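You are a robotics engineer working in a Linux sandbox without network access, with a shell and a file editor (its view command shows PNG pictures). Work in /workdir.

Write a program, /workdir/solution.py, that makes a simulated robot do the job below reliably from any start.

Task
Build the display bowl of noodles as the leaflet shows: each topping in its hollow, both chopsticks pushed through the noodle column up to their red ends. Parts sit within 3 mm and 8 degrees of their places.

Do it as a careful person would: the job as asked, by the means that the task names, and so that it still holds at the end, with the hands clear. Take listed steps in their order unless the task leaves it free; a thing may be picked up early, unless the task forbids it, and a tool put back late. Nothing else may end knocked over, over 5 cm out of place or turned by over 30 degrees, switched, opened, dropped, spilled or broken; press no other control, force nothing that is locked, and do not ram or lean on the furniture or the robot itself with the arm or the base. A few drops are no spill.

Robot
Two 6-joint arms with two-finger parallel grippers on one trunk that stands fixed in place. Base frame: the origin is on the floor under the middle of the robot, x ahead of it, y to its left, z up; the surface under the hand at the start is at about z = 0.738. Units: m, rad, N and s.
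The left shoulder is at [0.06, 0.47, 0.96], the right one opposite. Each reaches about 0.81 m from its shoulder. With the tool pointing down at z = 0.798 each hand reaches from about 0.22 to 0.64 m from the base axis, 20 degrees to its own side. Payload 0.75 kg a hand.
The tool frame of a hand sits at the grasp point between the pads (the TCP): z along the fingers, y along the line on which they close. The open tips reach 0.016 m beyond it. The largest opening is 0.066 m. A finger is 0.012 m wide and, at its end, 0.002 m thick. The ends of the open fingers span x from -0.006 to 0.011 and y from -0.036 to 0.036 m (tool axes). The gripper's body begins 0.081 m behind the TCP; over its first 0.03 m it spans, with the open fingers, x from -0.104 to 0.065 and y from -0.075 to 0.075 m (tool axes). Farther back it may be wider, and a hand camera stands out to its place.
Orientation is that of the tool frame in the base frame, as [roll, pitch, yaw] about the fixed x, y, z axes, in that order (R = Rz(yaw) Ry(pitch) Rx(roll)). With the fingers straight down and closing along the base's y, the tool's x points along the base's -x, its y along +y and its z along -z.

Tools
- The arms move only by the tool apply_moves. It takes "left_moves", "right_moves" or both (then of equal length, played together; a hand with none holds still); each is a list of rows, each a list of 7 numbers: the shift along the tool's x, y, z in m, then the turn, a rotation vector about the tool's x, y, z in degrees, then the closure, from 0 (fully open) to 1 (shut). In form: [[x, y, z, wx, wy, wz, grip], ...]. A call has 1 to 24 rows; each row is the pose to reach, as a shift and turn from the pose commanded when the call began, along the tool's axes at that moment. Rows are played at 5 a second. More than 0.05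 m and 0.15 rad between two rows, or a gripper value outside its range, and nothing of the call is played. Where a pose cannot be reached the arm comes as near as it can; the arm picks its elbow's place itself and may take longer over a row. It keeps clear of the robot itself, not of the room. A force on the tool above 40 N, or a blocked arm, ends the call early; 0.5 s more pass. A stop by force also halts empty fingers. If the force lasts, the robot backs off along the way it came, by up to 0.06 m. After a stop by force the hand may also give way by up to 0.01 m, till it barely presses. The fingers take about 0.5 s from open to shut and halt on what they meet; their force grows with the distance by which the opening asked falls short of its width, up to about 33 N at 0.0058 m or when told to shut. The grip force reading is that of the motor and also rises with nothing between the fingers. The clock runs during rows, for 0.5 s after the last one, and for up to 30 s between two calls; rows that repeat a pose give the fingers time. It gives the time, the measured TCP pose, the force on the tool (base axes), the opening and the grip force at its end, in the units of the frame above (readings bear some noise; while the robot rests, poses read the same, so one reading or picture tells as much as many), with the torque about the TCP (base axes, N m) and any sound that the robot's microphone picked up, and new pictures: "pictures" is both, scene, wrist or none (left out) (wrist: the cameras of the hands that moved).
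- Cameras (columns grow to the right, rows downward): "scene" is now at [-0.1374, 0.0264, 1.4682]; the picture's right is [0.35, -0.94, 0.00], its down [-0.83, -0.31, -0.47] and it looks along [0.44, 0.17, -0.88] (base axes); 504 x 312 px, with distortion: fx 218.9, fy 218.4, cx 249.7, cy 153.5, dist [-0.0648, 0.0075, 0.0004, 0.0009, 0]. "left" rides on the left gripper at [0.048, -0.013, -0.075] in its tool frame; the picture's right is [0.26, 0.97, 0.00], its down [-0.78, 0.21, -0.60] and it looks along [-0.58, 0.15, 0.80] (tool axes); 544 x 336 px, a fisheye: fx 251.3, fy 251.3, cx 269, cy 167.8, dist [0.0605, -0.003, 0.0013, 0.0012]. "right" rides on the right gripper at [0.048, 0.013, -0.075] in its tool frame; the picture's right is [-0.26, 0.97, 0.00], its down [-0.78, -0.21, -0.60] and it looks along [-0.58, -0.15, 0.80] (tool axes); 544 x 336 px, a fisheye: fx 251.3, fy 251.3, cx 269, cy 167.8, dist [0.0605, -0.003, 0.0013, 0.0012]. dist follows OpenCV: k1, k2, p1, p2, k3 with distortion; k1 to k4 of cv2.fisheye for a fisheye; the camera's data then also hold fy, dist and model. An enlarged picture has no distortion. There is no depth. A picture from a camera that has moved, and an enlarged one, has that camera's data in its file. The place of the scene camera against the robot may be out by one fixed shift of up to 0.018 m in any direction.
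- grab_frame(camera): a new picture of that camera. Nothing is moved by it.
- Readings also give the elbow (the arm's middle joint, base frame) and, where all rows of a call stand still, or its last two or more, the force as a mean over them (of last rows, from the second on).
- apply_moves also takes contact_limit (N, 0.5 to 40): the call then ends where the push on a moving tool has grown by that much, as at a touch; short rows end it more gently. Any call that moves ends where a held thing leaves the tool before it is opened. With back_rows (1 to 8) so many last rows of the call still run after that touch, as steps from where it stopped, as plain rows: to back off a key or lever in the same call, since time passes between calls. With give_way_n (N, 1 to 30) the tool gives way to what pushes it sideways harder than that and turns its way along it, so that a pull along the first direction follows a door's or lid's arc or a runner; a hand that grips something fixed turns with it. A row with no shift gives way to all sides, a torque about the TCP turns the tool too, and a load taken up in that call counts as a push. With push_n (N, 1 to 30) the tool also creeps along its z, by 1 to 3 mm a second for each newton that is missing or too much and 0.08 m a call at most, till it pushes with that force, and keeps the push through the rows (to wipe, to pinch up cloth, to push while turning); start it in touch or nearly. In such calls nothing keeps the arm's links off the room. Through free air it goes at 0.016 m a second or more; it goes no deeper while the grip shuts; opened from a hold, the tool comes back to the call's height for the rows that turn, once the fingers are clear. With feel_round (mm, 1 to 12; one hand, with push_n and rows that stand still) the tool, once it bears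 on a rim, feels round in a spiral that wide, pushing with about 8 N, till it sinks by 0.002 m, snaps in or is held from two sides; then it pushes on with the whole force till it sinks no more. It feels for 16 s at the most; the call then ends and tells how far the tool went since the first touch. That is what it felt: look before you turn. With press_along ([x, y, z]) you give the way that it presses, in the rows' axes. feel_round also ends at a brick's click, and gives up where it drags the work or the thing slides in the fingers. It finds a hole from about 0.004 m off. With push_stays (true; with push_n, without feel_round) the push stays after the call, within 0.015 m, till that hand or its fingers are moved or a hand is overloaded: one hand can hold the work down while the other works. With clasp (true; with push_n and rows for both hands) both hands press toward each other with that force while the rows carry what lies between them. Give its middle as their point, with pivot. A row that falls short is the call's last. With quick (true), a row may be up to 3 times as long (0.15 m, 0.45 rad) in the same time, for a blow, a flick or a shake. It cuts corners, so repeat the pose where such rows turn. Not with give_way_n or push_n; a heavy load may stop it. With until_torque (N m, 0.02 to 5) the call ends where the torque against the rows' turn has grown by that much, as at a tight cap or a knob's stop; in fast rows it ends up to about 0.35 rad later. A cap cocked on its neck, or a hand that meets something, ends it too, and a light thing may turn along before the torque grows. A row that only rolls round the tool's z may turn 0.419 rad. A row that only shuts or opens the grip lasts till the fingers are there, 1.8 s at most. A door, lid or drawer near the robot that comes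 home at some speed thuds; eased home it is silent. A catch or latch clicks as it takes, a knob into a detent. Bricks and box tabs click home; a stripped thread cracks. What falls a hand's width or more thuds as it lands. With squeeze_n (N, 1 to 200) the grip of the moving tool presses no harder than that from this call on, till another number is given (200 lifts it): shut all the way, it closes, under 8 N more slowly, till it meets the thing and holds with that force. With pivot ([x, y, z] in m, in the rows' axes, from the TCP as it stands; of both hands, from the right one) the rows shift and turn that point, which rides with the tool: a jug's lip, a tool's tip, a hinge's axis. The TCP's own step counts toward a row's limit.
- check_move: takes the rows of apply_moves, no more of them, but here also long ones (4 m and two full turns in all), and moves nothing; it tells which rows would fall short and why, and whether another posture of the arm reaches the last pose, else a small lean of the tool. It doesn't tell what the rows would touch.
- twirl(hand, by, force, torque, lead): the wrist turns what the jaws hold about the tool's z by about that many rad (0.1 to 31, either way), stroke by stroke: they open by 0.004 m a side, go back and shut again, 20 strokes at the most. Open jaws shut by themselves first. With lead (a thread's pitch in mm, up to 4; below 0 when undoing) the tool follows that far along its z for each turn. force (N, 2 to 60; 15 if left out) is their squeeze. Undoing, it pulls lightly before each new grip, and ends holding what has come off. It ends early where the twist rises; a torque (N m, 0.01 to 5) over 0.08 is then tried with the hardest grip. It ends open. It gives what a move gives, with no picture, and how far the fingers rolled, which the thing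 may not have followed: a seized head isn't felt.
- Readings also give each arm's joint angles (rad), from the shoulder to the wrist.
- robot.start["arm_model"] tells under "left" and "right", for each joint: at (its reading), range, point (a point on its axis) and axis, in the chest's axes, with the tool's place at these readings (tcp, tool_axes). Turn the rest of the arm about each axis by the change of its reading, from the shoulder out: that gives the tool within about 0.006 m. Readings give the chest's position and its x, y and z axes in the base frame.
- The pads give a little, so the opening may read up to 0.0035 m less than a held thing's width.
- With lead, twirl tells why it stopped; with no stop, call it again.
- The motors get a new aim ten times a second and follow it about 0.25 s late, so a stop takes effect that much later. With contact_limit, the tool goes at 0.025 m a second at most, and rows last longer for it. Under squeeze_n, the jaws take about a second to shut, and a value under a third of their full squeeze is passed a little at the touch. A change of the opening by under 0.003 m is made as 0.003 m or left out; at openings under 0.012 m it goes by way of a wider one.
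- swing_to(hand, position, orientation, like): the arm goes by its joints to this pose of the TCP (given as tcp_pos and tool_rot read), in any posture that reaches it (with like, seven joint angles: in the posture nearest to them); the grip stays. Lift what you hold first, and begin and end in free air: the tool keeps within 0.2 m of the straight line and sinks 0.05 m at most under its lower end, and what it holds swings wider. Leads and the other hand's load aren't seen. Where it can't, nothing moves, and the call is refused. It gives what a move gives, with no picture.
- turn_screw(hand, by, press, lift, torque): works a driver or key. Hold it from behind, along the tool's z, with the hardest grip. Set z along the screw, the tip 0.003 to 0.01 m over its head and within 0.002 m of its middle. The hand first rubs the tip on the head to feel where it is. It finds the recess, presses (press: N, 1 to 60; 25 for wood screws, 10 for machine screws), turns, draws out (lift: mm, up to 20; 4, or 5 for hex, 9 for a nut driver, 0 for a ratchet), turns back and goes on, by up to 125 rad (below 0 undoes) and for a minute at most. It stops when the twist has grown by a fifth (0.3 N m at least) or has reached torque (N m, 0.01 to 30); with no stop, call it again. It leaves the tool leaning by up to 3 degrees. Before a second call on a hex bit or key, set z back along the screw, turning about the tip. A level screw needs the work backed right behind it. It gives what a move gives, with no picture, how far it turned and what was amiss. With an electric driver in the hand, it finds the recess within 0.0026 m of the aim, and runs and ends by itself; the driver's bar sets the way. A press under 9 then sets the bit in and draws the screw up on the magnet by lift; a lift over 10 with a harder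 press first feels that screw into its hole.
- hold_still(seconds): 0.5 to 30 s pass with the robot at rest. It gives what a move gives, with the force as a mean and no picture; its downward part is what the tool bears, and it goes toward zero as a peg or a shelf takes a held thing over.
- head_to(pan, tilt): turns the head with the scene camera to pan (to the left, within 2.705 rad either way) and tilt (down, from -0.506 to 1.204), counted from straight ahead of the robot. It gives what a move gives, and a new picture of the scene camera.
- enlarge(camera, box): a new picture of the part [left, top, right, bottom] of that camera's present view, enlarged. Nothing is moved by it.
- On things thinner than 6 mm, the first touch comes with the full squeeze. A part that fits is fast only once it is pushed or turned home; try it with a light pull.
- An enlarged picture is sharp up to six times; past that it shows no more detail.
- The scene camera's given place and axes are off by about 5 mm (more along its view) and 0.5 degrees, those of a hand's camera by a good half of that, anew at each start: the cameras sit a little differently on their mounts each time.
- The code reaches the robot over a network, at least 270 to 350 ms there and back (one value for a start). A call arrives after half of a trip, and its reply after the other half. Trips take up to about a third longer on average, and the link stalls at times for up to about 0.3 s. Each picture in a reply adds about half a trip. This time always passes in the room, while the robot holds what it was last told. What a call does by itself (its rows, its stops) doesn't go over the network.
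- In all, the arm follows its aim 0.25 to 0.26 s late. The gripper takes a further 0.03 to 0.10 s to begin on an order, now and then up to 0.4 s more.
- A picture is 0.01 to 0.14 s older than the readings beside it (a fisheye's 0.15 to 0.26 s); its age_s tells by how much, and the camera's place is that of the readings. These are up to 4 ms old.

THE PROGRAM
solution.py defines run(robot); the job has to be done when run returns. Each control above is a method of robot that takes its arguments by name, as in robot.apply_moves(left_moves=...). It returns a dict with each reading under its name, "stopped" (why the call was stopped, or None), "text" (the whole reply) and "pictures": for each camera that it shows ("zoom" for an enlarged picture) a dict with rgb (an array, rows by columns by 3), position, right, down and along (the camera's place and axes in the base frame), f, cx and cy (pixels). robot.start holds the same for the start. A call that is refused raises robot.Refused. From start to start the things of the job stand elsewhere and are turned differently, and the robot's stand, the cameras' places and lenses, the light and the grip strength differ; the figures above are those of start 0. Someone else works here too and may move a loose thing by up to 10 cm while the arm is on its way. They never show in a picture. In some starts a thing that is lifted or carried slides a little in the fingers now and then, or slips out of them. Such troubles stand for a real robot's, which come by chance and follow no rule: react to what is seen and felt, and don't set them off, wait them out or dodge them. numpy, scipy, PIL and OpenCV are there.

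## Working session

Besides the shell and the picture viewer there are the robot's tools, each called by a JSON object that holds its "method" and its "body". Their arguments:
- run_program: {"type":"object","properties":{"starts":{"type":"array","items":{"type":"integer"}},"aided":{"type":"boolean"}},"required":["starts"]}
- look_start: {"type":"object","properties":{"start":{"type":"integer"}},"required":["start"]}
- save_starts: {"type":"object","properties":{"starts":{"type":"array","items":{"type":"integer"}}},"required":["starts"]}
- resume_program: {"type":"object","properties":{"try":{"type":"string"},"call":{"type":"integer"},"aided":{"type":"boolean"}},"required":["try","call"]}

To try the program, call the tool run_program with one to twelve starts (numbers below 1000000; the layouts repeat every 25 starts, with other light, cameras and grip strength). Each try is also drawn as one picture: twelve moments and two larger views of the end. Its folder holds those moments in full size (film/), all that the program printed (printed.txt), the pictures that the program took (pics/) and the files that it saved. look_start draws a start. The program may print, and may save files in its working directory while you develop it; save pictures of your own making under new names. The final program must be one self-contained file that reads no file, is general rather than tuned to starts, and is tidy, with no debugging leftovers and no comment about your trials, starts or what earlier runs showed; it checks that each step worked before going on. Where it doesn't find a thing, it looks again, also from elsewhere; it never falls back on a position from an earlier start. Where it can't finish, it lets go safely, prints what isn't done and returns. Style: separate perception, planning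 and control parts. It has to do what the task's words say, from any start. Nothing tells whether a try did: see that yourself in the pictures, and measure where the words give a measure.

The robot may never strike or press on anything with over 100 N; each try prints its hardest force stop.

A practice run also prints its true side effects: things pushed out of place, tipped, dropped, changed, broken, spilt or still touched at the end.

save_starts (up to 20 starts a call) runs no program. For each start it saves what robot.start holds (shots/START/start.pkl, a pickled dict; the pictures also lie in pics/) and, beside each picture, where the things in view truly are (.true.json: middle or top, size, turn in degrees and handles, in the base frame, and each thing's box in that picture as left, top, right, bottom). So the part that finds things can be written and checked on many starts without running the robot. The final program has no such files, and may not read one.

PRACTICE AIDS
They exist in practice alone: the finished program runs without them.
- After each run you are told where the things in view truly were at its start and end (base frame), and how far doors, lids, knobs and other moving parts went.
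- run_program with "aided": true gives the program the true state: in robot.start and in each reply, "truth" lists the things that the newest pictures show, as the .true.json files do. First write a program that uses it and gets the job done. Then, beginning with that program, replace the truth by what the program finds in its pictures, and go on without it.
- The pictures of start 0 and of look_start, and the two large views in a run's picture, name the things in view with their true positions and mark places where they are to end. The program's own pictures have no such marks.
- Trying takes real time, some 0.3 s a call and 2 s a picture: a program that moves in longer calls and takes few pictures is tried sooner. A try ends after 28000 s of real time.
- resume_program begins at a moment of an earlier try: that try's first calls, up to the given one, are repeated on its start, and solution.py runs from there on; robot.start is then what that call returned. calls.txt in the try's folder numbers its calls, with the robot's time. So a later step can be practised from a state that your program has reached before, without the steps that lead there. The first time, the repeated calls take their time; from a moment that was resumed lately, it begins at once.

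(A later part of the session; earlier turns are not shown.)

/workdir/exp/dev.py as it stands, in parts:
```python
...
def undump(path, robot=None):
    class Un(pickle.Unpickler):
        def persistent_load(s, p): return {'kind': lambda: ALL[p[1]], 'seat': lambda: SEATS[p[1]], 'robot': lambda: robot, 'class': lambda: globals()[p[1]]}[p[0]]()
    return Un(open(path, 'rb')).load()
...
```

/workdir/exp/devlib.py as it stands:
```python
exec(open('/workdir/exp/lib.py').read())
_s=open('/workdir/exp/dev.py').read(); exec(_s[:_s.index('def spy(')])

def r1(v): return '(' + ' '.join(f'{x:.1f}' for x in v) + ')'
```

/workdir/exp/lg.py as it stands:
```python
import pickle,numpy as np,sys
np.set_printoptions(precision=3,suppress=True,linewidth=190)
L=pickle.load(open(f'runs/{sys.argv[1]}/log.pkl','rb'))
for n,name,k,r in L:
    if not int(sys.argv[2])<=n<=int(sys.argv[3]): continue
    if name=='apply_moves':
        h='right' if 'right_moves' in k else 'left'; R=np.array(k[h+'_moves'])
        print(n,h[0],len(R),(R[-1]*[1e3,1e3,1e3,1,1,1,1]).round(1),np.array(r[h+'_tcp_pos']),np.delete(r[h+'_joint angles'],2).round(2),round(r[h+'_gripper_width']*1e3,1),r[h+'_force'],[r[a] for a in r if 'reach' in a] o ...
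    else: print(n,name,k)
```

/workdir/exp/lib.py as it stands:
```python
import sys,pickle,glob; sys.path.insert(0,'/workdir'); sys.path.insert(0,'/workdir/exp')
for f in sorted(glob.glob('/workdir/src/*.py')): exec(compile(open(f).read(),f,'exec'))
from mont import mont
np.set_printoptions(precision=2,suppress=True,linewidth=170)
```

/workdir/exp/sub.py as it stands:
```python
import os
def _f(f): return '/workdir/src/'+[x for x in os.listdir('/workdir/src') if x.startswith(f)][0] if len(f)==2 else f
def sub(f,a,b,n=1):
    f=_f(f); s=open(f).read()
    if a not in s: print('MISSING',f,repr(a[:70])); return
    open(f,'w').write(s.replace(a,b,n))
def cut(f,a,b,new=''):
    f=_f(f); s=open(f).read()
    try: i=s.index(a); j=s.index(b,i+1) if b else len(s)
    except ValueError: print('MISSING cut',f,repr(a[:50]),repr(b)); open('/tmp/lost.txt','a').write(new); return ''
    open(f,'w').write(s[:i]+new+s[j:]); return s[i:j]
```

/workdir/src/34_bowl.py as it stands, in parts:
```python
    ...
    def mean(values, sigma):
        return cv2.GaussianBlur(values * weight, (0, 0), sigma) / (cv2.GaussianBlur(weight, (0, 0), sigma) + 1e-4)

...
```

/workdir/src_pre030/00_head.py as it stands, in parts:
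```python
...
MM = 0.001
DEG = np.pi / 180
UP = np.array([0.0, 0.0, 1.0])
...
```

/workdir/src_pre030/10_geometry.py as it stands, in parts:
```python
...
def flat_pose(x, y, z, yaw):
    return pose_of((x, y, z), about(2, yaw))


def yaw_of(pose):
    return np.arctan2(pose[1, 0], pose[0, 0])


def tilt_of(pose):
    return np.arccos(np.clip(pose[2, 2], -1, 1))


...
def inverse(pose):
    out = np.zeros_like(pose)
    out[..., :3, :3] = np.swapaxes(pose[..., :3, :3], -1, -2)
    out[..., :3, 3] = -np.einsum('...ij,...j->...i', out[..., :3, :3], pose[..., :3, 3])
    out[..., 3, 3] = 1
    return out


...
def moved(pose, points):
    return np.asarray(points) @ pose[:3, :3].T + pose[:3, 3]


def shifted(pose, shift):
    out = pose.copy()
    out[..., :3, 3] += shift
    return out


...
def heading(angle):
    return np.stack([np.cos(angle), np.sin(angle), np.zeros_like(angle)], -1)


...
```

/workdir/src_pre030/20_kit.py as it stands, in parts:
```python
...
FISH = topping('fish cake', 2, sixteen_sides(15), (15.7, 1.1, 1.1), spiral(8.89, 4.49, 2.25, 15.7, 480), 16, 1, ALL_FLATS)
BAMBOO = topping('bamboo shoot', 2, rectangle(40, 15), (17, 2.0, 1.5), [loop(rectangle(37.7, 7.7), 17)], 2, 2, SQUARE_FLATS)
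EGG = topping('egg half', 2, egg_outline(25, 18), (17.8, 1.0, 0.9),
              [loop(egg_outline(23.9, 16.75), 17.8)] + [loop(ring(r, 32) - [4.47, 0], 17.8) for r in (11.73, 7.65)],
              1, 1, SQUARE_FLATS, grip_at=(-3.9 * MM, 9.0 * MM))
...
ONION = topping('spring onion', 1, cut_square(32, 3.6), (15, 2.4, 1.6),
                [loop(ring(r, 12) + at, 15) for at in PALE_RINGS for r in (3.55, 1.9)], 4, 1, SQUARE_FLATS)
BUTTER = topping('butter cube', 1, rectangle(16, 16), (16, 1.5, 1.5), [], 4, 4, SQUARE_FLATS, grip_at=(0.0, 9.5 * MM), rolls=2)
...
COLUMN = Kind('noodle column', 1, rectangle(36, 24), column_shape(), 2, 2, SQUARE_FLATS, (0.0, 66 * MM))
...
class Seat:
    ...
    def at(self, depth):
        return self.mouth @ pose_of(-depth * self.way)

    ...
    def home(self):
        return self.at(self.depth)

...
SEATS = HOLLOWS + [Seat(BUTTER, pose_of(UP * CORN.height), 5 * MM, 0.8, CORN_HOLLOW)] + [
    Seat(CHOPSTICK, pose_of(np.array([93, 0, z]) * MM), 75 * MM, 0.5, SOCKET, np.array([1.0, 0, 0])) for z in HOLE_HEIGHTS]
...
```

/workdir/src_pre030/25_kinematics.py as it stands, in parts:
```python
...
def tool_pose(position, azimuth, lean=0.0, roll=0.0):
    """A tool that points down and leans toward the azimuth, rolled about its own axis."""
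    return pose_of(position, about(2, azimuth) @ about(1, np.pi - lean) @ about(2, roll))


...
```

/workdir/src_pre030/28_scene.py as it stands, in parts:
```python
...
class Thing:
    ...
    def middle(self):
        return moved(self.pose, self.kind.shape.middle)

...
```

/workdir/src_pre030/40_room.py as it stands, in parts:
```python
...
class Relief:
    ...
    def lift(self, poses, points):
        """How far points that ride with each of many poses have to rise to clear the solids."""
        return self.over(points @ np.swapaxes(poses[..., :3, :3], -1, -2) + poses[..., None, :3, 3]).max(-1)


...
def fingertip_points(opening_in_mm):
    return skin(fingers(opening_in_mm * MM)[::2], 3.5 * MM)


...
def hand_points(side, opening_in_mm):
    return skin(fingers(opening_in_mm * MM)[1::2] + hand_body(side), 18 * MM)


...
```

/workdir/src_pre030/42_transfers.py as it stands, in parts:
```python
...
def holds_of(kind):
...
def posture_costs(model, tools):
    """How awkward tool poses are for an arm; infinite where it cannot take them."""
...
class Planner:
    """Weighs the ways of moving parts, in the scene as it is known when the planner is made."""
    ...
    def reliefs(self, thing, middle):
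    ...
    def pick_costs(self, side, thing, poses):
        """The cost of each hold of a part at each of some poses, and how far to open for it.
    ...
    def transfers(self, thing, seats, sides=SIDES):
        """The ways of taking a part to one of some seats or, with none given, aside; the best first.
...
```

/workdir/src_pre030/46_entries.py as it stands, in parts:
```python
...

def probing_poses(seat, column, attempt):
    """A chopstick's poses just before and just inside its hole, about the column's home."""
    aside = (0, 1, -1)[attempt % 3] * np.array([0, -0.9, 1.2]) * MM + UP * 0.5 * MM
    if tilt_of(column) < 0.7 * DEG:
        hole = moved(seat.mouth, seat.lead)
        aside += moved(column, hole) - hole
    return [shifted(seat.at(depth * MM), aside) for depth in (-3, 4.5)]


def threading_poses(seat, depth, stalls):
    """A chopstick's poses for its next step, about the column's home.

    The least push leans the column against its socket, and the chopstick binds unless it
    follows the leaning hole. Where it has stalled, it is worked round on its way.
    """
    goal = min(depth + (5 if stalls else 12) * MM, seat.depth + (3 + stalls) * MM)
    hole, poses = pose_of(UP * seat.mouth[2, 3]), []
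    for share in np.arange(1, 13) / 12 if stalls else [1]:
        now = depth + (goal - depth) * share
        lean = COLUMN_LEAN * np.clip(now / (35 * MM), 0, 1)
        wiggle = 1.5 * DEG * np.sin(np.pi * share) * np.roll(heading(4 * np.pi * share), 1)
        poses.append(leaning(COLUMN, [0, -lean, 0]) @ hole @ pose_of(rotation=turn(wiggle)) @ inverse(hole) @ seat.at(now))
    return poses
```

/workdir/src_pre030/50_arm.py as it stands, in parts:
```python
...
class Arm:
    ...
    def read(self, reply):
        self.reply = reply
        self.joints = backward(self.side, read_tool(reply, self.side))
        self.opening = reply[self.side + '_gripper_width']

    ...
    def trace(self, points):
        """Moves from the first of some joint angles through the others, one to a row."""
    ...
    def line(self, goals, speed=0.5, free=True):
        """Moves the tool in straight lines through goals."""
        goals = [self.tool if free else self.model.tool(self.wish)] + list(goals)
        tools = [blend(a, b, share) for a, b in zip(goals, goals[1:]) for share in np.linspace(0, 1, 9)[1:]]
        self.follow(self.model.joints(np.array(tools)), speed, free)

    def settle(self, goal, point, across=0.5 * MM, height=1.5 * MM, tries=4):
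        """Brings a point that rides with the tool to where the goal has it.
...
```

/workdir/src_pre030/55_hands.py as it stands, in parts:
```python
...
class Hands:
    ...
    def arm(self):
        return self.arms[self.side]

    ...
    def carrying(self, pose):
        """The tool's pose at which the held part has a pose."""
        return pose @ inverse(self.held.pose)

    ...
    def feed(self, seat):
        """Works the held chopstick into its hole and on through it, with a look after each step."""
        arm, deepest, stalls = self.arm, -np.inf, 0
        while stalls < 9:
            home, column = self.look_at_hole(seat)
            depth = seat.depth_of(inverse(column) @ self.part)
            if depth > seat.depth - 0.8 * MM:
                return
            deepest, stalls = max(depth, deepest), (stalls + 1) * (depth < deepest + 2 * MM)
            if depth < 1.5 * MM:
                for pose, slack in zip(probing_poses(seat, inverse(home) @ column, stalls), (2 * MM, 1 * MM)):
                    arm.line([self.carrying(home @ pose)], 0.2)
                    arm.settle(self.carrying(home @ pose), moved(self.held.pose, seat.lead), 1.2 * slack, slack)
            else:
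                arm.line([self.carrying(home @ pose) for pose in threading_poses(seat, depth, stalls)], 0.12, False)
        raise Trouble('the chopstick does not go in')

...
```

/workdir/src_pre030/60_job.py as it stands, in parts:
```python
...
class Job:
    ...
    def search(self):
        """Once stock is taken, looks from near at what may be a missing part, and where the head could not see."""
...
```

View /tmp/m.png

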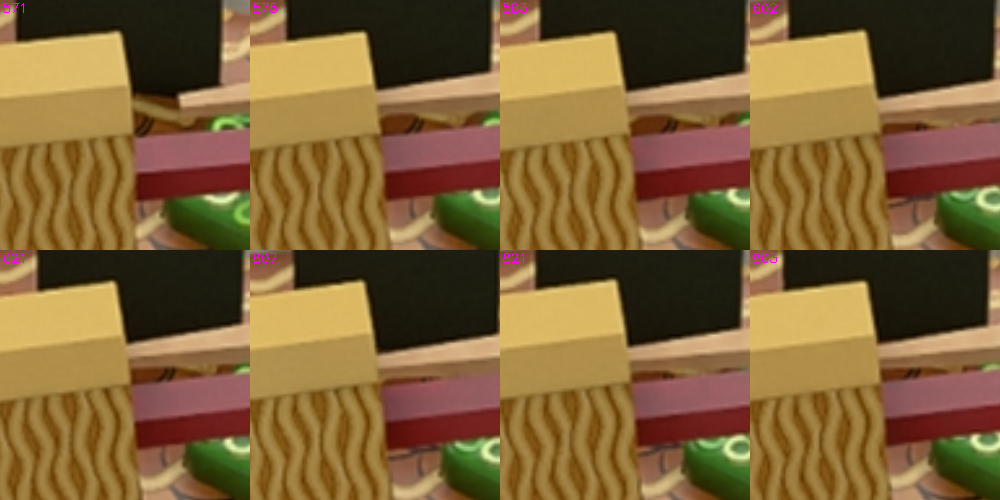

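```bash
cd /workdir && cat > exp/t_h1.py <<'E'
import re,glob,sys,numpy as np
for f in sorted(sum([glob.glob(f'runs/{a}*/trace.txt') for a in sys.argv[1:]],[])):
    seqs=[]
    for l in open(f):
        if 'picked chopstick' in l: seqs.append([])
        m=re.search(r'HOLE depth (\S+) off \((\S+) (\S+)\) angles \(\S+ (\S+)',l)
        if m and seqs: seqs[-1].append([float(x) for x in m.groups()])
    out=[]
    for s in seqs:
        if not s: continue
        s=np.array(s); n=(s[1:,0]<1.5).sum(); a=s[(s[:,0]>=1.5)&(s[:,0]<10)]; b=s[(s[:,0]>25)&(s[:,0]<55)]
        out.append(f'{n}x'+(' in(%.1f %.1f)'%tuple(a[0,1:3]) if len(a) else '')+(' mid(%.1f %.1f)'%tuple(b[:,1:3].mean(0)) if len(b) else ''))
    if out: print(f[5:-10],' | '.join(out))
E
python3 exp/t_h1.py 026 027 029 030
```

```text
026_start11 0x in(0.9 -0.2) mid(1.3 -1.9) | 0x | 0x in(0.5 0.6) mid(0.3 -0.4)
026_start5 1x in(0.3 0.9) mid(-8.4 -2.0) | 0x in(1.1 -0.6) mid(-0.3 -0.3)
027_start0 0x in(0.1 0.1) mid(-0.4 -0.2) | 0x in(-0.6 0.1) mid(0.0 0.0)
027_start1 1x in(-0.4 -0.7) mid(-0.1 0.4) | 0x in(0.4 -0.6) mid(-0.8 0.3)
027_start12 0x in(0.3 0.8) mid(-0.2 0.5) | 0x in(-0.5 1.0) mid(-1.1 0.7)
027_start19 1x in(-1.1 0.3) mid(-0.1 -0.8) | 5x in(0.5 -2.7) mid(0.2 -0.8)
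027_start2 0x in(0.3 0.3) mid(-0.3 -0.2) | 0x in(-0.5 -1.2) mid(-0.2 -0.8)
027_start3 0x in(-0.5 -0.1) mid(0.1 -0.3) | 0x in(0.9 1.0) mid(-0.5 -0.2)
027_start4 0x in(1.2 0.5) mid(0.1 -1.1) | 0x in(-0.7 0.4) mid(-0.3 -0.6)
027_start6 1x in(-1.7 2.2) mid(-4.5 -1.4) | 0x in(1.0 0.8) mid(0.0 0.1)
027_start7 0x in(-0.5 0.6) mid(-0.3 -0.2) | 0x in(-0.5 -1.2) mid(0.2 -0.2)
027_start8 0x in(-0.4 0.3) mid(-4.7 -0.7) | 0x in(0.2 0.0) mid(-0.6 -0.2)
027_start9 1x in(-1.1 0.8) mid(-1.8 1.5) | 1x in(-4.4 2.4) mid(-1.8 2.0)
029_start26 0x in(-0.3 0.1) mid(0.2 -0.3) | 0x in(0.6 -0.1) mid(-0.6 -0.2)
029_start36 0x in(-9.8 -1.1) mid(0.0 -0.6)
030_start37 0x in(-0.1 0.6) mid(-1.2 0.2) | 0x in(-0.7 1.0) mid(-0.6 0.2)
030_start40 0x in(0.5 0.3) mid(0.2 -1.0) | 0x in(0.2 0.7) mid(-0.6 0.5)
030_start41 3x in(1.1 -1.5) mid(0.3 -2.5) | 10x | 10x | 10x | 5x in(0.5 -2.5) mid(2.1 -2.9)
030_start42 0x in(0.3 0.8) mid(-0.1 -1.0) | 0x in(-1.2 0.4) mid(-0.1 -0.2)
030_start43 1x in(0.3 1.4) mid(-0.1 -0.4) | 0x in(0.3 -0.5) mid(0.1 -1.1)
030_start44 0x in(-0.0 0.6) mid(0.2 -0.5) | 0x in(-0.4 0.5) mid(-0.0 -0.6)
030_start50 0x in(-0.6 0.4) mid(0.0 -0.5) | 1x in(0.2 1.0) mid(-0.6 -0.5)
030_start55 0x in(0.7 -0.6) mid(-0.8 -0.0) | 0x in(0.8 0.5) mid(-0.2 -0.3)
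030_start56 0x in(0.9 -1.9) mid(-1.2 0.7) | 0x in(-0.9 0.4) mid(-0.5 0.3)
030_start60 0x in(-0.3 1.7) mid(-0.6 0.5) | 1x in(-0.6 1.0) mid(-1.3 0.9)
030_start61 9x in(0.4 -0.9) mid(-0.6 -0.4) | 0x in(-0.6 -0.4) mid(-0.2 -0.2)
```

```bash
cd /workdir && grep -E "HOLE|column \(|held 0" runs/030_start61/trace.txt | grep -A200 -m1 "column (" | head -36 | sed 's/sd (.*//; s/\[[-0-9., ]*\]$//; s/column ([0-9. ]*)/col/; s/   */ /g; s/^\[[0-9]*\] \(held\|HOLE\)/ \1/; s/lag.*//' | paste - - - | cut -c1-190; grep -n "class Seat" -A62 src/20_kit.py | sed -n 1,70p
```

```text
[433] col (-0.8 0.0 0.1 -0.3 0.1 0.0) 	 held 0.76 (-1.7 0.0 -0.2 -0.3 0.1 -0.1) 	 HOLE depth -8.9 off (0.3 -1.5) angles (0.5 -0.2 0.2) 
[438] col (0.1 -0.5 1.0 -0.6 -2.3 0.3) 	 held 0.79 (0.2 -0.0 0.4 -0.2 0.5 0.0) 	 HOLE depth 0.4 off (-0.4 0.2) angles (0.7 2.7 -0.0) 
[442] col (-0.0 -0.5 0.8 -0.6 -1.8 0.0) 	 held 0.80 (-0.0 0.1 -0.0 -0.2 0.2 -0.0) 	 HOLE depth 0.3 off (-0.4 0.0) angles (0.5 2.0 -0.3) 
[446] col (-0.0 -0.5 0.8 -0.6 -2.1 0.1) 	 held 0.77 (-0.1 0.0 0.3 -0.0 0.2 -0.1) 	 HOLE depth 0.4 off (-0.7 1.1) angles (0.6 2.3 -0.5) 
[452] col (-0.0 -0.0 0.8 -0.7 -2.0 0.1) 	 held 0.79 (0.1 -0.1 0.5 0.0 0.7 0.2) 	 HOLE depth 0.6 off (-0.5 -0.6) angles (0.5 2.6 0.1) 
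[456] col (-0.1 -0.5 0.8 -0.6 -1.7 -0.1) 	 held 0.76 (-0.0 0.1 0.5 -0.0 0.5 -0.2) 	 HOLE depth 0.6 off (-0.4 -0.2) angles (0.2 2.1 -0.1) 
[463] col (-0.1 -0.0 0.9 -0.1 -2.6 0.0) 	 held 0.81 (0.0 0.2 -0.2 -0.0 0.1 -0.2) 	 HOLE depth 0.7 off (-0.6 0.7) angles (-0.1 2.9 -0.3) 
[469] col (0.0 -0.6 0.8 -0.5 -2.1 0.2) 	 held 0.77 (-0.0 -0.3 1.1 0.1 1.0 0.4) 	 HOLE depth 0.7 off (-0.7 0.5) angles (0.6 2.9 0.4) 
[474] col (0.1 -0.0 1.0 -0.1 -3.1 0.1) 	 held 0.79 (0.0 0.0 0.0 -0.1 0.1 -0.0) 	 HOLE depth 0.6 off (-0.6 0.2) angles (0.1 3.6 -0.1) 
[478] col (-0.1 -0.0 0.8 -0.6 -2.0 0.0) 	 held 0.76 (-0.0 0.1 0.4 0.0 0.3 -0.2) 	 HOLE depth 0.6 off (-0.8 0.2) angles (0.8 2.0 -0.1) 
[482] col (-0.3 -0.6 0.2 -0.5 0.1 -0.1) 	 held 0.76 (0.0 -0.1 0.2 0.1 0.4 0.2) 	 HOLE depth 4.3 off (0.4 -0.9) angles (0.7 0.2 0.3) 
[485] col (0.3 -0.1 0.2 -0.3 -0.2 0.1) 	 held 0.78 (0.2 0.1 -0.2 -0.2 -0.1 -0.1) 	 HOLE depth 18.5 off (-0.6 0.2) angles (0.1 -1.8 -0.1) 
145:class Seat:
146-    """A place for a part in the bowl, or in the part that is its host.
147-
148-    The mouth is the part's pose as it enters, and the way is where it comes from.
149-    The bowl's origin is the middle of the noodles' surface.
150-    """
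151-    kind: Kind
152-    mouth: np.ndarray
153-    depth: float
154-    play: float
155-    host: object = None
156-    way: np.ndarray = field(default_factory=UP.copy)
157-
158-    def at(self, depth):
159-        return self.mouth @ pose_of(-depth * self.way)
160-
161-    def depth_of(self, pose):
162-        return -(inverse(self.mouth) @ pose)[:3, 3] @ self.way
163-
164-    @property
165-    def home(self):
166-        return self.at(self.depth)
167-
168-    def turn_of(self, pose):
169-        """The nearest of the equal turns in which a part fills the seat, from its pose about its home."""
170-        return flat_pose(0, 0, 0, yaw_of(pose) - wrap(yaw_of(pose), 2 * np.pi / self.kind.turns))
171-
172-    @property
173-    def rocking(self):
174-        """How far the part can lean in its place."""
175-        return 0.6 * DEG if self.kind in TOPPINGS else 2.4 * self.play * MM / self.depth
176-
177-    @property
178-    def lead(self):
179-        """The point of the part that enters first."""
180-        return self.way * (self.kind.shape.corners @ self.way).min()
181-
182-    def holds(self, pose):
183-        """Whether a part at a pose about its home is all the way in."""
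184-        return length(pose[:2, 3]) < (self.play + 2) * MM and pose[2, 3] < 1.4 * MM
185-
186-    @property
187-    def outline(self):
188-        return moved(self.mouth, at_height(grown(self.kind.outline, self.play), 0) * MM)[:, :2] / MM
189-
190-
191-def leaning(kind, tilt):
192-    """The pose of a part that is tilted by a rotation vector and still stands on the floor."""
193-    return pose_of(-UP * (kind.shape.corners @ turn(tilt)[2]).min(), turn(tilt))
194-
195-
196-def lying(kind, tilt):
197-    """The same with the part's middle over the origin."""
198-    pose = leaning(kind, tilt)
199-    return shifted(pose, -moved(pose, kind.shape.middle) * [1, 1, 0])
200-
201-
202-def turned_in_place(kind, pose, vector):
203-    """A part's pose after a turn about its middle, in its own axes."""
204-    return pose @ pose_of(kind.shape.middle, turn(vector)) @ pose_of(-kind.shape.middle)
205-
206-
207-def hollow(kind, x, y, yaw, depth=5.0, play=0.5):
```

```bash
cd /workdir && python3 - <<'E'
exec(open('exp/sub.py').read())
cut('46','def probing_poses(','def threading_poses(','''def probing_poses(seat, column, attempt):
    """A chopstick's poses just before and just inside its hole, about the column's home."""
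    aside = np.roll(heading(2.4 * attempt - 3.6), 1) * min(attempt, 2.5) * MM + UP * 0.3 * MM
    if tilt_of(column) < 0.7 * DEG:
        hole = moved(seat.mouth, seat.lead)
        aside += moved(column, hole) - hole
    return [shifted(seat.at(depth * MM), aside) for depth in (-3.5, 4.5)]


def feeling_poses(seat, attempt):
    """A chopstick's poses that rub its tip round on the column, which leans on it and so drops over it at the hole."""
    shares = np.arange(1, 25) / 24
    radii = min(4 + attempt / 3, 5.5) * MM * np.sin(np.pi * shares)
    return [shifted(seat.at(4.5 * MM), radius * np.roll(heading(4 * np.pi * share + attempt), 1))
            for share, radius in zip(shares, radii)]


''')
sub('55','''            if depth < 1.5 * MM:
                for pose, slack in zip(probing_poses(seat, inverse(home) @ column, stalls), (2 * MM, 1 * MM)):
                    arm.line([self.carrying(home @ pose)], 0.2)
                    arm.settle(self.carrying(home @ pose), moved(self.held.pose, seat.lead), 1.2 * slack, slack)
            else:
                arm.line([self.carrying(home @ pose) for pose in threading_poses(seat, depth, stalls)], 0.12, False)
''','''            if depth > 1.5 * MM:
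                arm.line([self.carrying(home @ pose) for pose in threading_poses(seat, depth, stalls)], 0.12, False)
            elif depth > -1.5 * MM and stalls % 2 == 0:
                arm.line([self.carrying(home @ pose) for pose in feeling_poses(seat, stalls)], 0.12, False)
            else:
                for pose, slack in zip(probing_poses(seat, inverse(home) @ column, stalls), (2 * MM, 1 * MM)):
                    arm.line([self.carrying(home @ pose)], 0.2)
                    arm.settle(self.carrying(home @ pose), moved(self.held.pose, seat.lead), 1.2 * slack, slack)
''')
E
cat src/50_arm.py | sed -n 1,161p | grep -n "def line" -A16; cat src/25_kinematics.py | sed -n 4,22p; ls runs/030_start39/snap* | head -8; cat exp/top.py | head -20
```

```text
105:    def line(self, goals, speed=0.5, free=True):
106-        """Moves the tool in straight lines through goals."""
107-        goals = [self.tool if free else self.model.tool(self.wish)] + list(goals)
108-        tools = [blend(a, b, share) for a, b in zip(goals, goals[1:]) for share in np.linspace(0, 1, 9)[1:]]
109-        self.follow(self.model.joints(np.array(tools)), speed, free)
110-
111-    def settle(self, goal, point, across=0.5 * MM, height=1.5 * MM, tries=4):
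112-        """Brings a point that rides with the tool to where the goal has it.
113-
114-        The wrist makes the last correction across, as its steps are the finest.
115-        """
116-        for _ in range(tries):
117-            miss = moved(goal, point) - moved(self.tool, point)
118-            if length(miss[:2]) < across and abs(miss[2]) < height:
119-                return True
120-            joints = self.model.joints(goal)
121-            if abs(miss[2]) < height and length(miss[:2]) < 3 * MM:

SIDES = ('left', 'right')
MIRROR = {'left': -1.0, 'right': 1.0}
SHOULDER = {'left': np.array([0.06, 0.47, 0.96]), 'right': np.array([0.06, -0.47, 0.96])}
UPPER_ARM = np.array([0.05955, 0.0, 0.3])
FOREARM = 0.3
HAND = 0.1997
JOINT_LOW = np.array([-2.9, -1.7, 0.4, -2.9, 0.15, -3.0])
JOINT_HIGH = np.array([2.9, 1.2, 2.85, 2.9, 2.1, 3.0])


def arm_frames(side, joints):
    """The elbow's place and the tool's pose for any array of six joint angles."""
    q = np.moveaxis(np.asarray(joints, float), -1, 0)
    sign = MIRROR[side]
    upper = about(2, sign * q[0]) @ about(1, q[1])
    lower = upper @ about(1, q[2])
    elbow = SHOULDER[side] + upper @ UPPER_ARM
    tool = np.zeros(q.shape[1:] + (4, 4))
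runs/030_start39/snap104.pkl
runs/030_start39/snap127.pkl
runs/030_start39/snap157.pkl
runs/030_start39/snap163.pkl
runs/030_start39/snap185.pkl
runs/030_start39/snap198.pkl
runs/030_start39/snap209.pkl
runs/030_start39/snap220.pkl
def topview(sc, title='', extra=(), scale=330):
    im=np.full((int(.95*scale),int(1.6*scale),3),255,np.uint8)
    px=lambda p:np.round(np.stack([(0.8-np.asarray(p)[...,1])*scale,(0.95-np.asarray(p)[...,0])*scale],-1)).astype(np.int32)
    if sc.top is not None: cv2.polylines(im,[px(sc.top)],True,(150,150,150),1)
    for h in SIDES:
        for r in (.21,.5,.6): cv2.circle(im,tuple(map(int,px(SHOULDER[h]))),int(r*scale),(220,220,220),1)
    cv2.circle(im,tuple(map(int,px(sc.bowl[:3,3]))),int(BOWL_RADIUS*scale),(0,0,200),1)
    for s in HOLLOWS: cv2.polylines(im,[px(moved(sc.bowl,at_height(s.outline*MM,0)))],True,(0,120,200),1)
    for th in sc.loose+sc.in_bowl():
        for so,p in th.solids: cv2.polylines(im,[cv2.convexHull(px(moved(p,so.corners)))],True,(0,0,0),1)
        if th in sc.loose: cv2.putText(im,th.kind.name.split()[-1 if th.kind in (ONION,COLUMN,RACK,REST) else 0][:4],tuple(map(int,px(th.pose[:3,3])+[5,-4])),0,.33,(200,0,0),1)
    for pts,col in extra: cv2.polylines(im,[px(pts)],False,col,1)
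    cv2.putText(im,str(title),(3,14),0,.5,(255,0,255),1)
    return im
```

```bash
cd /workdir && cat > /tmp/e.py <<'E'
exec(open('/workdir/exp/devlib.py').read())
n,job,more=undump(sorted(glob.glob('runs/030_start39/snap19*.pkl'))[0]); sc=job.scene
P=Planner(sc,job.hands.models); m=P.models['left']
print([(t.kind.name[:9],r1(t.middle*1e3)) for t in sc.loose if t.middle[0]>.55])
for t in sc.loose:
    if t.kind is not EGG: continue
    print(r1(t.middle*1e3),yaw_of(t.pose)/DEG, len(P.transfers(t,[SEATS[4]])),len(P.transfers(t,[])))
    for h in holds_of(EGG):
        T=t.pose@h.tool
        if T[2,2]>-0.3: continue
        c=posture_costs(m,T[None])[0]; c2=posture_costs(m,shifted(T,UP*t.hover)[None])[0]
        if np.isfinite(c):
            co,*fi=P.reliefs(t,t.middle); o=round(h.width*1e3)+9
            print(f' w{h.width*1e3:.0f} lean {np.arccos(-T[2,2])/DEG:.0f} az {np.arctan2(T[1,2],T[0,2])/DEG:.0f} cam {T[2,0]:.1f} cost {c:.1f} {c2:.1f} handlift {co.lift(T,hand_points("left",o))*1e3:.0f} tips {fi[2].lift(T,fingertip_points(o))*1e3:.0f}')
for lean in range(0,70,10):
    for r in np.arange(.9,.4,-.005):
        if np.isfinite(posture_costs(m,tool_pose((.06+r,.47,sc.table+.02),0,lean*DEG,0)[None])[0]): print(lean,round(r,3),end='; '); break
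E
python3 /tmp/e.py
```

```text
[('leaflet', '(795.8 -126.7 879.0)'), ('seaweed s', '(610.9 229.1 790.2)'), ('seaweed s', '(615.3 309.2 790.2)'), ('seaweed r', '(613.6 269.1 760.6)'), ('egg half', '(693.4 197.0 761.2)'), ('spring on', '(619.8 -271.7 759.8)'), ('egg half', '(729.6 332.0 761.5)')]
(693.4 197.0 761.2) -10.125675976012662 0 0
 w36 lean 70 az -10 cam -0.9 cost 7.7 7.6 handlift 63 tips -4
 w36 lean 60 az -10 cam -0.9 cost 6.2 6.3 handlift 46 tips -4
 w36 lean 50 az -10 cam -0.8 cost 5.4 4.8 handlift 28 tips -7
 w36 lean 40 az -10 cam -0.6 cost 2.5 2.4 handlift 18 tips -7
 w36 lean 30 az -10 cam -0.5 cost 1.7 1.6 handlift 10 tips -7
 w36 lean 30 az -10 cam 0.5 cost 0.6 0.5 handlift 1 tips -7
 w36 lean 40 az -10 cam 0.6 cost 1.0 1.0 handlift 16 tips -7
 w36 lean 50 az -10 cam 0.8 cost 3.7 3.2 handlift 32 tips -7
 w36 lean 60 az -10 cam 0.9 cost 3.8 3.9 handlift 53 tips -4
 w36 lean 70 az -10 cam 0.9 cost 5.1 5.0 handlift 70 tips -3
(729.6 332.0 761.5) -161.66569266232744 0 0
 w36 lean 30 az 20 cam 0.5 cost 2.2 1.1 handlift 4 tips -7
 w36 lean 40 az 19 cam 0.6 cost 1.2 1.1 handlift 26 tips -7
 w36 lean 50 az 19 cam 0.8 cost 1.9 1.8 handlift 38 tips -7
 w36 lean 60 az 19 cam 0.9 cost 3.0 2.8 handlift 78 tips -4
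 w36 lean 70 az 19 cam 0.9 cost 5.1 4.1 handlift 104 tips -3
 w36 lean 70 az 19 cam -0.9 cost 7.5 6.8 handlift 88 tips -4
 w36 lean 60 az 19 cam -0.9 cost 5.4 5.3 handlift 67 tips -4
 w36 lean 50 az 19 cam -0.8 cost 3.8 3.8 handlift 43 tips -7
 w36 lean 40 az 19 cam -0.6 cost 2.7 2.6 handlift 23 tips -7
0 0.595; 10 0.63; 20 0.66; 30 0.69; 40 0.71; 50 0.73; 
```

```bash
cd /workdir && cat > /tmp/e.py <<'E'
exec(open('/workdir/exp/devlib.py').read())
n,job,more=undump(sorted(glob.glob('runs/030_start39/snap19*.pkl'))[0]); sc=job.scene
sc.loose=[]; sc.cramped=[]
for k in (EGG,BAMBOO,BUTTER,ONION,FISH,COLUMN):
    out=[]
    for yaw in range(0,91,15):
        for r in np.arange(.76,.5,-.005):
            t=Thing(k,flat_pose(.06+r*.9,.47-r*.436,sc.table,(yaw-25.8)*DEG))
            if np.isfinite(Planner(sc,job.hands.models).pick_costs('left',t,[t.pose])[0]).any(): out.append(round(r*1e3)); break
    print(k.name,out)
E
python3 /tmp/e.py; sed -n 1,50p src/44_strokes.py
```

```text
egg half [750, 740, 720, 690, 715, 735, 745]
bamboo shoot [745, 740, 720, 685, 715, 735, 745]
butter cube [745, 740, 720, 690, 715, 735, 745]
spring onion [745, 740, 720, 685, 715, 735, 745]
fish cake [745, 740, 745, 745, 740, 745, 745]
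noodle column [760, 760, 740, 710, 735, 760, 760]
# ======================================================================================
# Planning: drawing the bowl by its rim to where both hands reach into it
# ======================================================================================

HANDY_SPOT = np.array([0.35, 0.03])
HANDY_YAW = -82 * DEG
RIM_GRIP = np.array([131 * MM, 0.0, 6 * MM])
RIM_WIDTH = 8 * MM
RIM_OPENING = 26 * MM
PIVOT_BEHIND = 26 * MM


@dataclass
class Stroke:
    """The poses that the bowl passes while a hand holds it, and that hand's pose in the bowl's frame."""
    side: str
    tool: np.ndarray
    poses: np.ndarray


def in_bowls_way(scene, goal):
    """The free parts that lie in the bowl's way to a goal, or too near to it there."""
    way = np.linspace(scene.bowl[:2, 3], goal, 8)
    return [thing for thing in scene.loose if thing.kind.stands_free and thing not in scene.strays()
            and min(thing.distance(way).min() - 5 * MM, thing.distance(goal) - 40 * MM) < BOWL_RADIUS]


def bowl_goal(scene):
    """The spot nearest to the handiest one where the bowl stands safely and clear of what cannot be moved."""
    spots = HANDY_SPOT + shift_grid(0.2, 5 * MM, np.eye(2))
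    room = np.min([inside_by(scene.top, spots) - 85 * MM] + [
        thing.distance(spots) - BOWL_RADIUS - (25 + 55 * scene.cramped.count(thing)) * MM for thing in scene.loose
        if (thing in scene.cramped or not thing.kind.stands_free) and thing not in scene.strays()], 0)
    return spots[(length(spots - HANDY_SPOT) - 10 * np.minimum(room, 0)).argmin()]


def bowl_misses(poses, goal):
    """How far poses of the bowl are from a goal; under 1 is near enough."""
    yaws = np.arctan2(poses[..., 1, 0], poses[..., 0, 0])
    return np.hypot(length(poses[..., :2, 3] - goal) / (25 * MM), wrap(yaws - HANDY_YAW) / (22 * DEG))


def stroke_poses(bowl, grips, turns, pulls):
    """The bowl's poses along strokes. Held at its rim, it follows like a cart on two wheels."""
    turned = turns[:, None] * np.linspace(0, 1, 9)
    toward = heading(yaw_of(bowl) + grips[:, None] + turned)
    rolled = np.cumsum(np.pad(toward[:, 1:] + toward[:, :-1], ((0, 0), (1, 0), (0, 0))), 1) / 16
    poses = np.tile(bowl, turned.shape + (1, 1))
    poses[..., :3, :3] = about(2, yaw_of(bowl) + turned)
    return shifted(poses, pulls[:, None, None] * rolled + PIVOT_BEHIND * (toward - toward[:, :1]))
```

```bash
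cd /workdir && for s in 42 40 55; do echo == $s; grep -E -B2 -A9 "^Looking" runs/030_start$s/trace.txt | grep -E "MOVE|Looking|DRAG|EXAM|standing|picked|fallen" | sed 's/ t=.*//; s/   */ /g' | cut -c1-100; done
```

```text
== 42
[289] MOVE pork slice left (326.5 379.6) [6]
[293] standing pork slice 0.89 (-0.8 0.2 0.4 0.6 -0.3 1.9)
Looking again: the fingers did not get the pork slice.
[310] EXAMINE pork slice (351.4 447.9 748.4) [425, 348]
[319] fallen 0.88 tilt 1 lean 1 (351.8 446.1 748.5) low -0.1 views 3 cpu 34
[319] MOVE pork slice left (351.8 446.0) [6]
[321] standing pork slice 0.89 (0.4 0.3 -0.2 0.2 -0.1 0.4)
[324] picked pork slice w 48.2 cost 0.0 pitch -0 bank 0 6
Looking again: the butter cube cannot be taken as it lies.
[429] MOVE chopstick right (530.0 -208.9) []
[432] standing chopstick 0.75 (-0.4 -0.8 -0.9 -0.5 0.1 0.0)
[438] picked chopstick w 6.8 cost 5.0 pitch -0 bank 0 None
Looking again: the butter cube cannot be taken as it lies.
[461] DRAG left [346.11 47.77] -79.4
[473] MOVE butter cube right (581.1 -88.6) [15]
[477] standing butter cube 0.85 (0.6 -0.6 0.3 0.6 -0.0 -2.4)
[481] picked butter cube w 14.8 cost 1.5 pitch 30 bank 0 15
== 40
[147] MOVE fish cake left (664.1 89.3) [0]
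[150] standing fish cake 0.96 (-1.9 -1.0 1.3 0.1 -0.1 -52.3)
Looking again: the fingers met something at the fish cake.
[170] MOVE fish cake left (662.1 89.4) [0]
[173] standing fish cake 0.95 (0.4 -0.4 0.4 -0.1 0.0 20.3)
[177] picked fish cake w 28.4 cost 6.2 pitch -40 bank 0 0
[363] MOVE sweetcorn right (665.8 -288.1) [9]
[368] standing sweetcorn 0.94 (-1.9 -0.3 -0.7 0.0 0.1 91.0)
Looking again: the fingers met something at the sweetcorn.
[385] MOVE sweetcorn right (664.1 -288.2) [9]
[388] standing sweetcorn 0.95 (0.1 1.0 -0.2 -0.0 0.1 0.1)
[392] picked sweetcorn w 40.3 cost 1.2 pitch 20 bank 0 9
== 55
[123] DRAG right [348.79 19.41] -78.1
Looking again: the fingers did not get the rim.
[143] DRAG left [349.54 26.24] -86.7
[158] MOVE bamboo shoot right (250.6 -315.7) [3]
[161] standing bamboo shoot 0.86 (0.4 -1.4 0.0 0.2 0.0 -0.5)
[165] picked bamboo shoot w 13.9 cost 0.9 pitch 20 bank 0 3
```

```bash
cd /workdir && sed -n 1,104p src/50_arm.py; sed -n 122,161p src/50_arm.py
```

```text
# ======================================================================================
# Control: one arm
# ======================================================================================

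def lag(side, joints, ways):
    """How far the joints stay from their aim after moving the given ways, each from -1 to 1."""
    lever = weight_levers(side, joints)[..., 1:2]
    sag = np.array([0, 2, 8, 0, 0, 0]) + lever * [0, 51.5, 0, 0, 0, 0]
    friction = np.array([3, 5, 7, 4, 4, 4]) + lever * [0, 23.5, 0, 0, 0, 0]
    return (sag - ways * friction) / 1000


def park_pose(side):
    return tool_pose([0.25, -0.55 * MIRROR[side], 1.05], 0)


class Arm:
    """Moves an arm along paths of joint angles, ahead of its friction and sag."""
    ROW_SHIFT, ROW_TURN, ROWS = 40 * MM, 0.13, 24

    def __init__(self, robot, side):
        self.robot, self.side = robot, side
        self.model = ArmModel(side, inverse(read_tool(robot.start, side)) @ told_pose(robot.start['pictures'][side]))
        self.grip = 0.0
        self.ways = np.zeros(6)
        self.read(robot.start)
        self.aim = self.wish = self.joints
        pose = park_pose(side)
        try:
            self.read(robot.swing_to(hand=side, position=pose[:3, 3].tolist(),
                                     orientation=Rotation.from_matrix(pose[:3, :3]).as_euler('xyz').tolist()))
            self.aim, self.wish = backward(side, pose), self.joints
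        except robot.Refused:
            self.line([pose], 1.0)
        self.parked = True

    def read(self, reply):
        self.reply = reply
        self.joints = backward(self.side, read_tool(reply, self.side))
        self.opening = reply[self.side + '_gripper_width']

    @property
    def tool(self):
        return self.model.tool(self.joints)

    def rows(self, aims):
        steps = inverse(forward(self.side, self.aim)) @ forward(self.side, aims)
        return np.c_[steps[:, :3, 3], turn_vector(steps) / DEG, np.full(len(aims), self.grip)].tolist()

    def play(self, aims):
        """Plays aims for the joints as rows; gives what cut them short, if anything did."""
        try:
            reply = self.robot.apply_moves(**{self.side + '_moves': self.rows(np.array(aims))}, pictures='none')
        except self.robot.Refused as refusal:
            raise Halt(str(refusal)) from refusal
        self.read(reply)
        self.aim = aims[-1]
        cut = reply['stopped'] or next((key for key in reply if 'out of reach' in key), None)
        if cut:
            self.aim = self.wish = self.joints
            self.ways = np.zeros(6)
        return cut

    def follow(self, path, speed=1.0, free=True):
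        """Moves along a path; in free air, where the joints come to rest tells where their aim is."""
        self.parked = False
        path = np.vstack([self.joints if free else self.wish, path])
        tools = forward(self.side, path)
        steps = inverse(tools[:-1]) @ tools[1:]
        sizes = np.maximum(length(steps[:, :3, 3]) / (self.ROW_SHIFT - 8 * MM), length(turn_vector(steps)) / self.ROW_TURN)
        run = np.r_[0, np.cumsum(sizes / speed + 1e-9)]
        ends = np.linspace(0, run[-1], int(run[-1] / (self.ROWS - 5)) + 2)
        for begin, end in zip(ends, ends[1:]):
            count = int(np.ceil(end - begin)) + 2 * (end - begin > 0.5)
            pace = np.minimum(np.minimum(np.arange(count) + 1, count - np.arange(count)), 2.5)
            marks = np.r_[begin, begin + (end - begin) * np.cumsum(pace) / pace.sum()]
            self.trace(np.array([np.interp(marks, run, angles) for angles in path.T]).T)
        if free:
            self.aim = self.aim + 0.8 * (self.joints - self.wish) * (np.abs(self.ways) == 1)

    def trace(self, points):
        """Moves from the first of some joint angles through the others, one to a row."""
        aims = []
        for before, point in zip(points, points[1:]):
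            self.ways = np.clip(self.ways + (point - before) / 0.0008, -1, 1)
            aims.append(point - lag(self.side, point, self.ways))
        self.wish = points[-1]
        aims = self.spaced(aims)
        for first in range(0, len(aims), self.ROWS):
            cut = self.play(aims[first:first + self.ROWS])
            if cut:
                raise Halt(cut)

    def spaced(self, aims):
        """Aims with more of them put in where two lie too far apart for a row."""
        spaced = [self.aim]
        for aim in aims:
            step = step_between(*forward(self.side, [spaced[-1], aim]))
            count = int(max(length(step[:3]) / 0.048, length(step[3:]) / 0.145)) + 1
            spaced += list(np.linspace(spaced[-1], aim, count + 1)[1:])
        return spaced[1:]

                joints = self.by_wrist(goal, point)
            self.follow([np.where(np.abs(joints - self.joints) > 0.001, joints, self.joints)])
        return False

    def lower_to(self, goal, way=UP):
        """Lowers the fingers to a goal, the last bit by itself; tells whether they got there."""
        for height, slack in ((13 * MM, 14 * MM), (0, 6.5 * MM)):
            stage = shifted(goal, way * height)
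            self.line([stage], 0.3)
            if length(moved(self.tool, PAD) - moved(stage, PAD)) > slack:
                return False
        self.settle(goal, PAD, 1.2 * MM, 1.5 * MM, 3)
        return True

    def by_wrist(self, goal, point):
        """The joint angles at which the wrist alone has brought a point over its place."""
        def misses(wrist):
            tool = self.model.tool(np.r_[self.joints[:3], wrist])
            return np.r_[(moved(tool, point) - moved(goal, point))[:2] / MM, turn_vector(tool @ inverse(goal)) / (2 * DEG)]

        return np.r_[self.joints[:3], least_squares(misses, self.joints[3:]).x]

    def press(self, goals):
        """Aims the tool at goals, one to a row, while it may touch something."""
        self.trace(np.vstack([self.wish, self.model.joints(np.array(goals))]))

    def relax(self):
        """Takes the aim back to where the joints are."""
        self.wish, self.ways = self.joints, np.zeros(6)
        self.play(self.spaced([self.wish - lag(self.side, self.wish, self.ways)]))

    def open_to(self, opening):
        grip = float(np.clip(1 - opening / FULL_OPENING, 0, 1))
        if abs(grip - self.grip) > 0.03:
            self.grip = grip
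            self.play([self.aim] * 2)

    def shut(self):
        self.grip = 1.0
        self.play([self.aim] * 3)
```

```bash
cd /workdir && python3 exp/lg.py 030_start40 151 157 | cut -c1-200; python3 exp/lg.py 030_start40 369 373 | cut -c1-200; python3 exp/lg.py 030_start55 126 132 | cut -c1-200
```

```text
151 l 5 [  1.3 -11.4  11.2  -7.3   9.5 -12.    0.3] [0.643 0.092 0.799] [ 0.57  1.12  0.67  0.03  0.79 -0.17] 45.2 [-3.8, 4.0, 3.7]  
152 l 1 [-0.5  0.7  0.1 -0.7 -0.1 -0.3  0.3] [0.642 0.092 0.797] [ 0.57  1.13  0.67  0.01  0.78 -0.15] 45.2 [-10.5, 6.8, 3.9]  
153 l 1 [-0.7 -0.4  0.4 -0.4 -0.2  0.2  0.3] [0.642 0.093 0.794] [ 0.58  1.13  0.67  0.    0.78 -0.14] 45.2 [-19.6, 13.0, 3.2]  
154 l 1 [-1.3  0.1  0.4 -0.4 -0.4  0.1  0.3] [0.643 0.091 0.795] [ 0.58  1.13  0.67 -0.01  0.78 -0.13] 45.2 [-1.8, 1.4, 2.3]  
155 l 1 [ 2.  -0.  -0.  -0.4  0.6  0.   0.3] [0.643 0.093 0.794] [ 0.58  1.13  0.67 -0.02  0.79 -0.13] 45.2 [-21.9, 14.8, 1.9]  
156 l 3 [ 3.2  3.3  8.2  1.6 -1.  -0.5  0.3] [0.645 0.092 0.789] [ 0.57  1.14  0.67  0.02  0.76 -0.16] 45.2 [-9.1, 5.4, 3.5]  
157 l 4 [ 3.9  0.6  9.8  0.1 -0.3  0.2  0.3] [0.648 0.09  0.78 ] [ 0.57  1.17  0.65  0.03  0.74 -0.17] 45.2 [-1.8, 1.6, 4.4]  
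369 r 1 [-2.7 -3.7 11.   0.4  0.4 -1.6  0.1] [ 0.651 -0.286  0.799] [0.24 0.96 0.94 0.24 0.98 2.52] 56.8 [2.8, 0.9, 3.6]  
370 r 1 [-4.8 -2.2  2.8  0.7 -0.8  0.1  0.1] [ 0.647 -0.285  0.794] [0.24 0.96 0.94 0.25 0.98 2.51] 56.8 [-0.3, 1.2, 2.6]  
371 r 4 [-4.2  1.8 14.7 -0.7 -0.  -0.2  0.1] [ 0.644 -0.286  0.776] [0.24 0.99 0.95 0.24 0.96 2.5 ] 56.8 [-12.9, -3.8, 4.0]  
372 r 4 [ 4.5  2.4  7.4 -0.3  1.6  0.3  0.1] [ 0.652 -0.284  0.77 ] [0.24 1.01 0.94 0.25 0.92 2.5 ] 56.8 [-4.1, -1.5, 3.8]  
373 r 1 [ 2.8  1.9 -7.7 -0.4  0.3  0.1  0.1] [ 0.652 -0.284  0.77 ] [0.24 1.01 0.94 0.25 0.92 2.5 ] 56.8 [-0.7, -0.3, -0.9]  
126 r 13 [272.4 140.9  84.2  -0.2  -0.4  25.    0.6] [ 0.258 -0.041  0.861] [ 1.15  0.54  1.46 -0.02  1.16  2.2 ] 25.8 [-0.4, -1.9, 3.9]  
127 r 5 [ 2.1  0.  22.2  0.2  0.3 -0.2  0.6] [ 0.259 -0.039  0.839] [ 1.14  0.58  1.47 -0.02  1.11  2.2 ] 25.8 [0.1, 1.5, 4.2]  
128 r 4 [-0.2 -1.3 13.3  0.   0.1 -0.2  0.6] [ 0.258 -0.04   0.826] [ 1.14  0.6   1.5  -0.01  1.07  2.2 ] 25.8 [0.6, 1.4, 3.2]  
129 r 3 [0. 0. 0. 0. 0. 0. 1.] [ 0.257 -0.04   0.825] [ 1.14  0.6   1.5  -0.01  1.07  2.2 ] 0.0 [1.1, 0.3, 2.5]  
130 r 1 [ 0.5  3.8 -8.4 -0.8  0.6  0.4  1. ] [ 0.257 -0.041  0.825] [ 1.14  0.6   1.5  -0.01  1.07  2.2 ] 0.0 [-2.6, -6.6, -2.6]  
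131 r 2 [0.  0.  0.  0.  0.  0.  0.8] [ 0.257 -0.041  0.825] [ 1.14  0.6   1.5  -0.01  1.07  2.2 ] 12.9 [-1.5, -2.9, -0.7]  
132 r 14 [-299.3   -8.8  -97.6    1.    -0.6  -24.3    0.8] [ 0.4   -0.299  0.926] [ 0.48  0.18  1.81 -0.02  1.19  1.12] 12.9 [10.0, 4.8, -1.5]  
```

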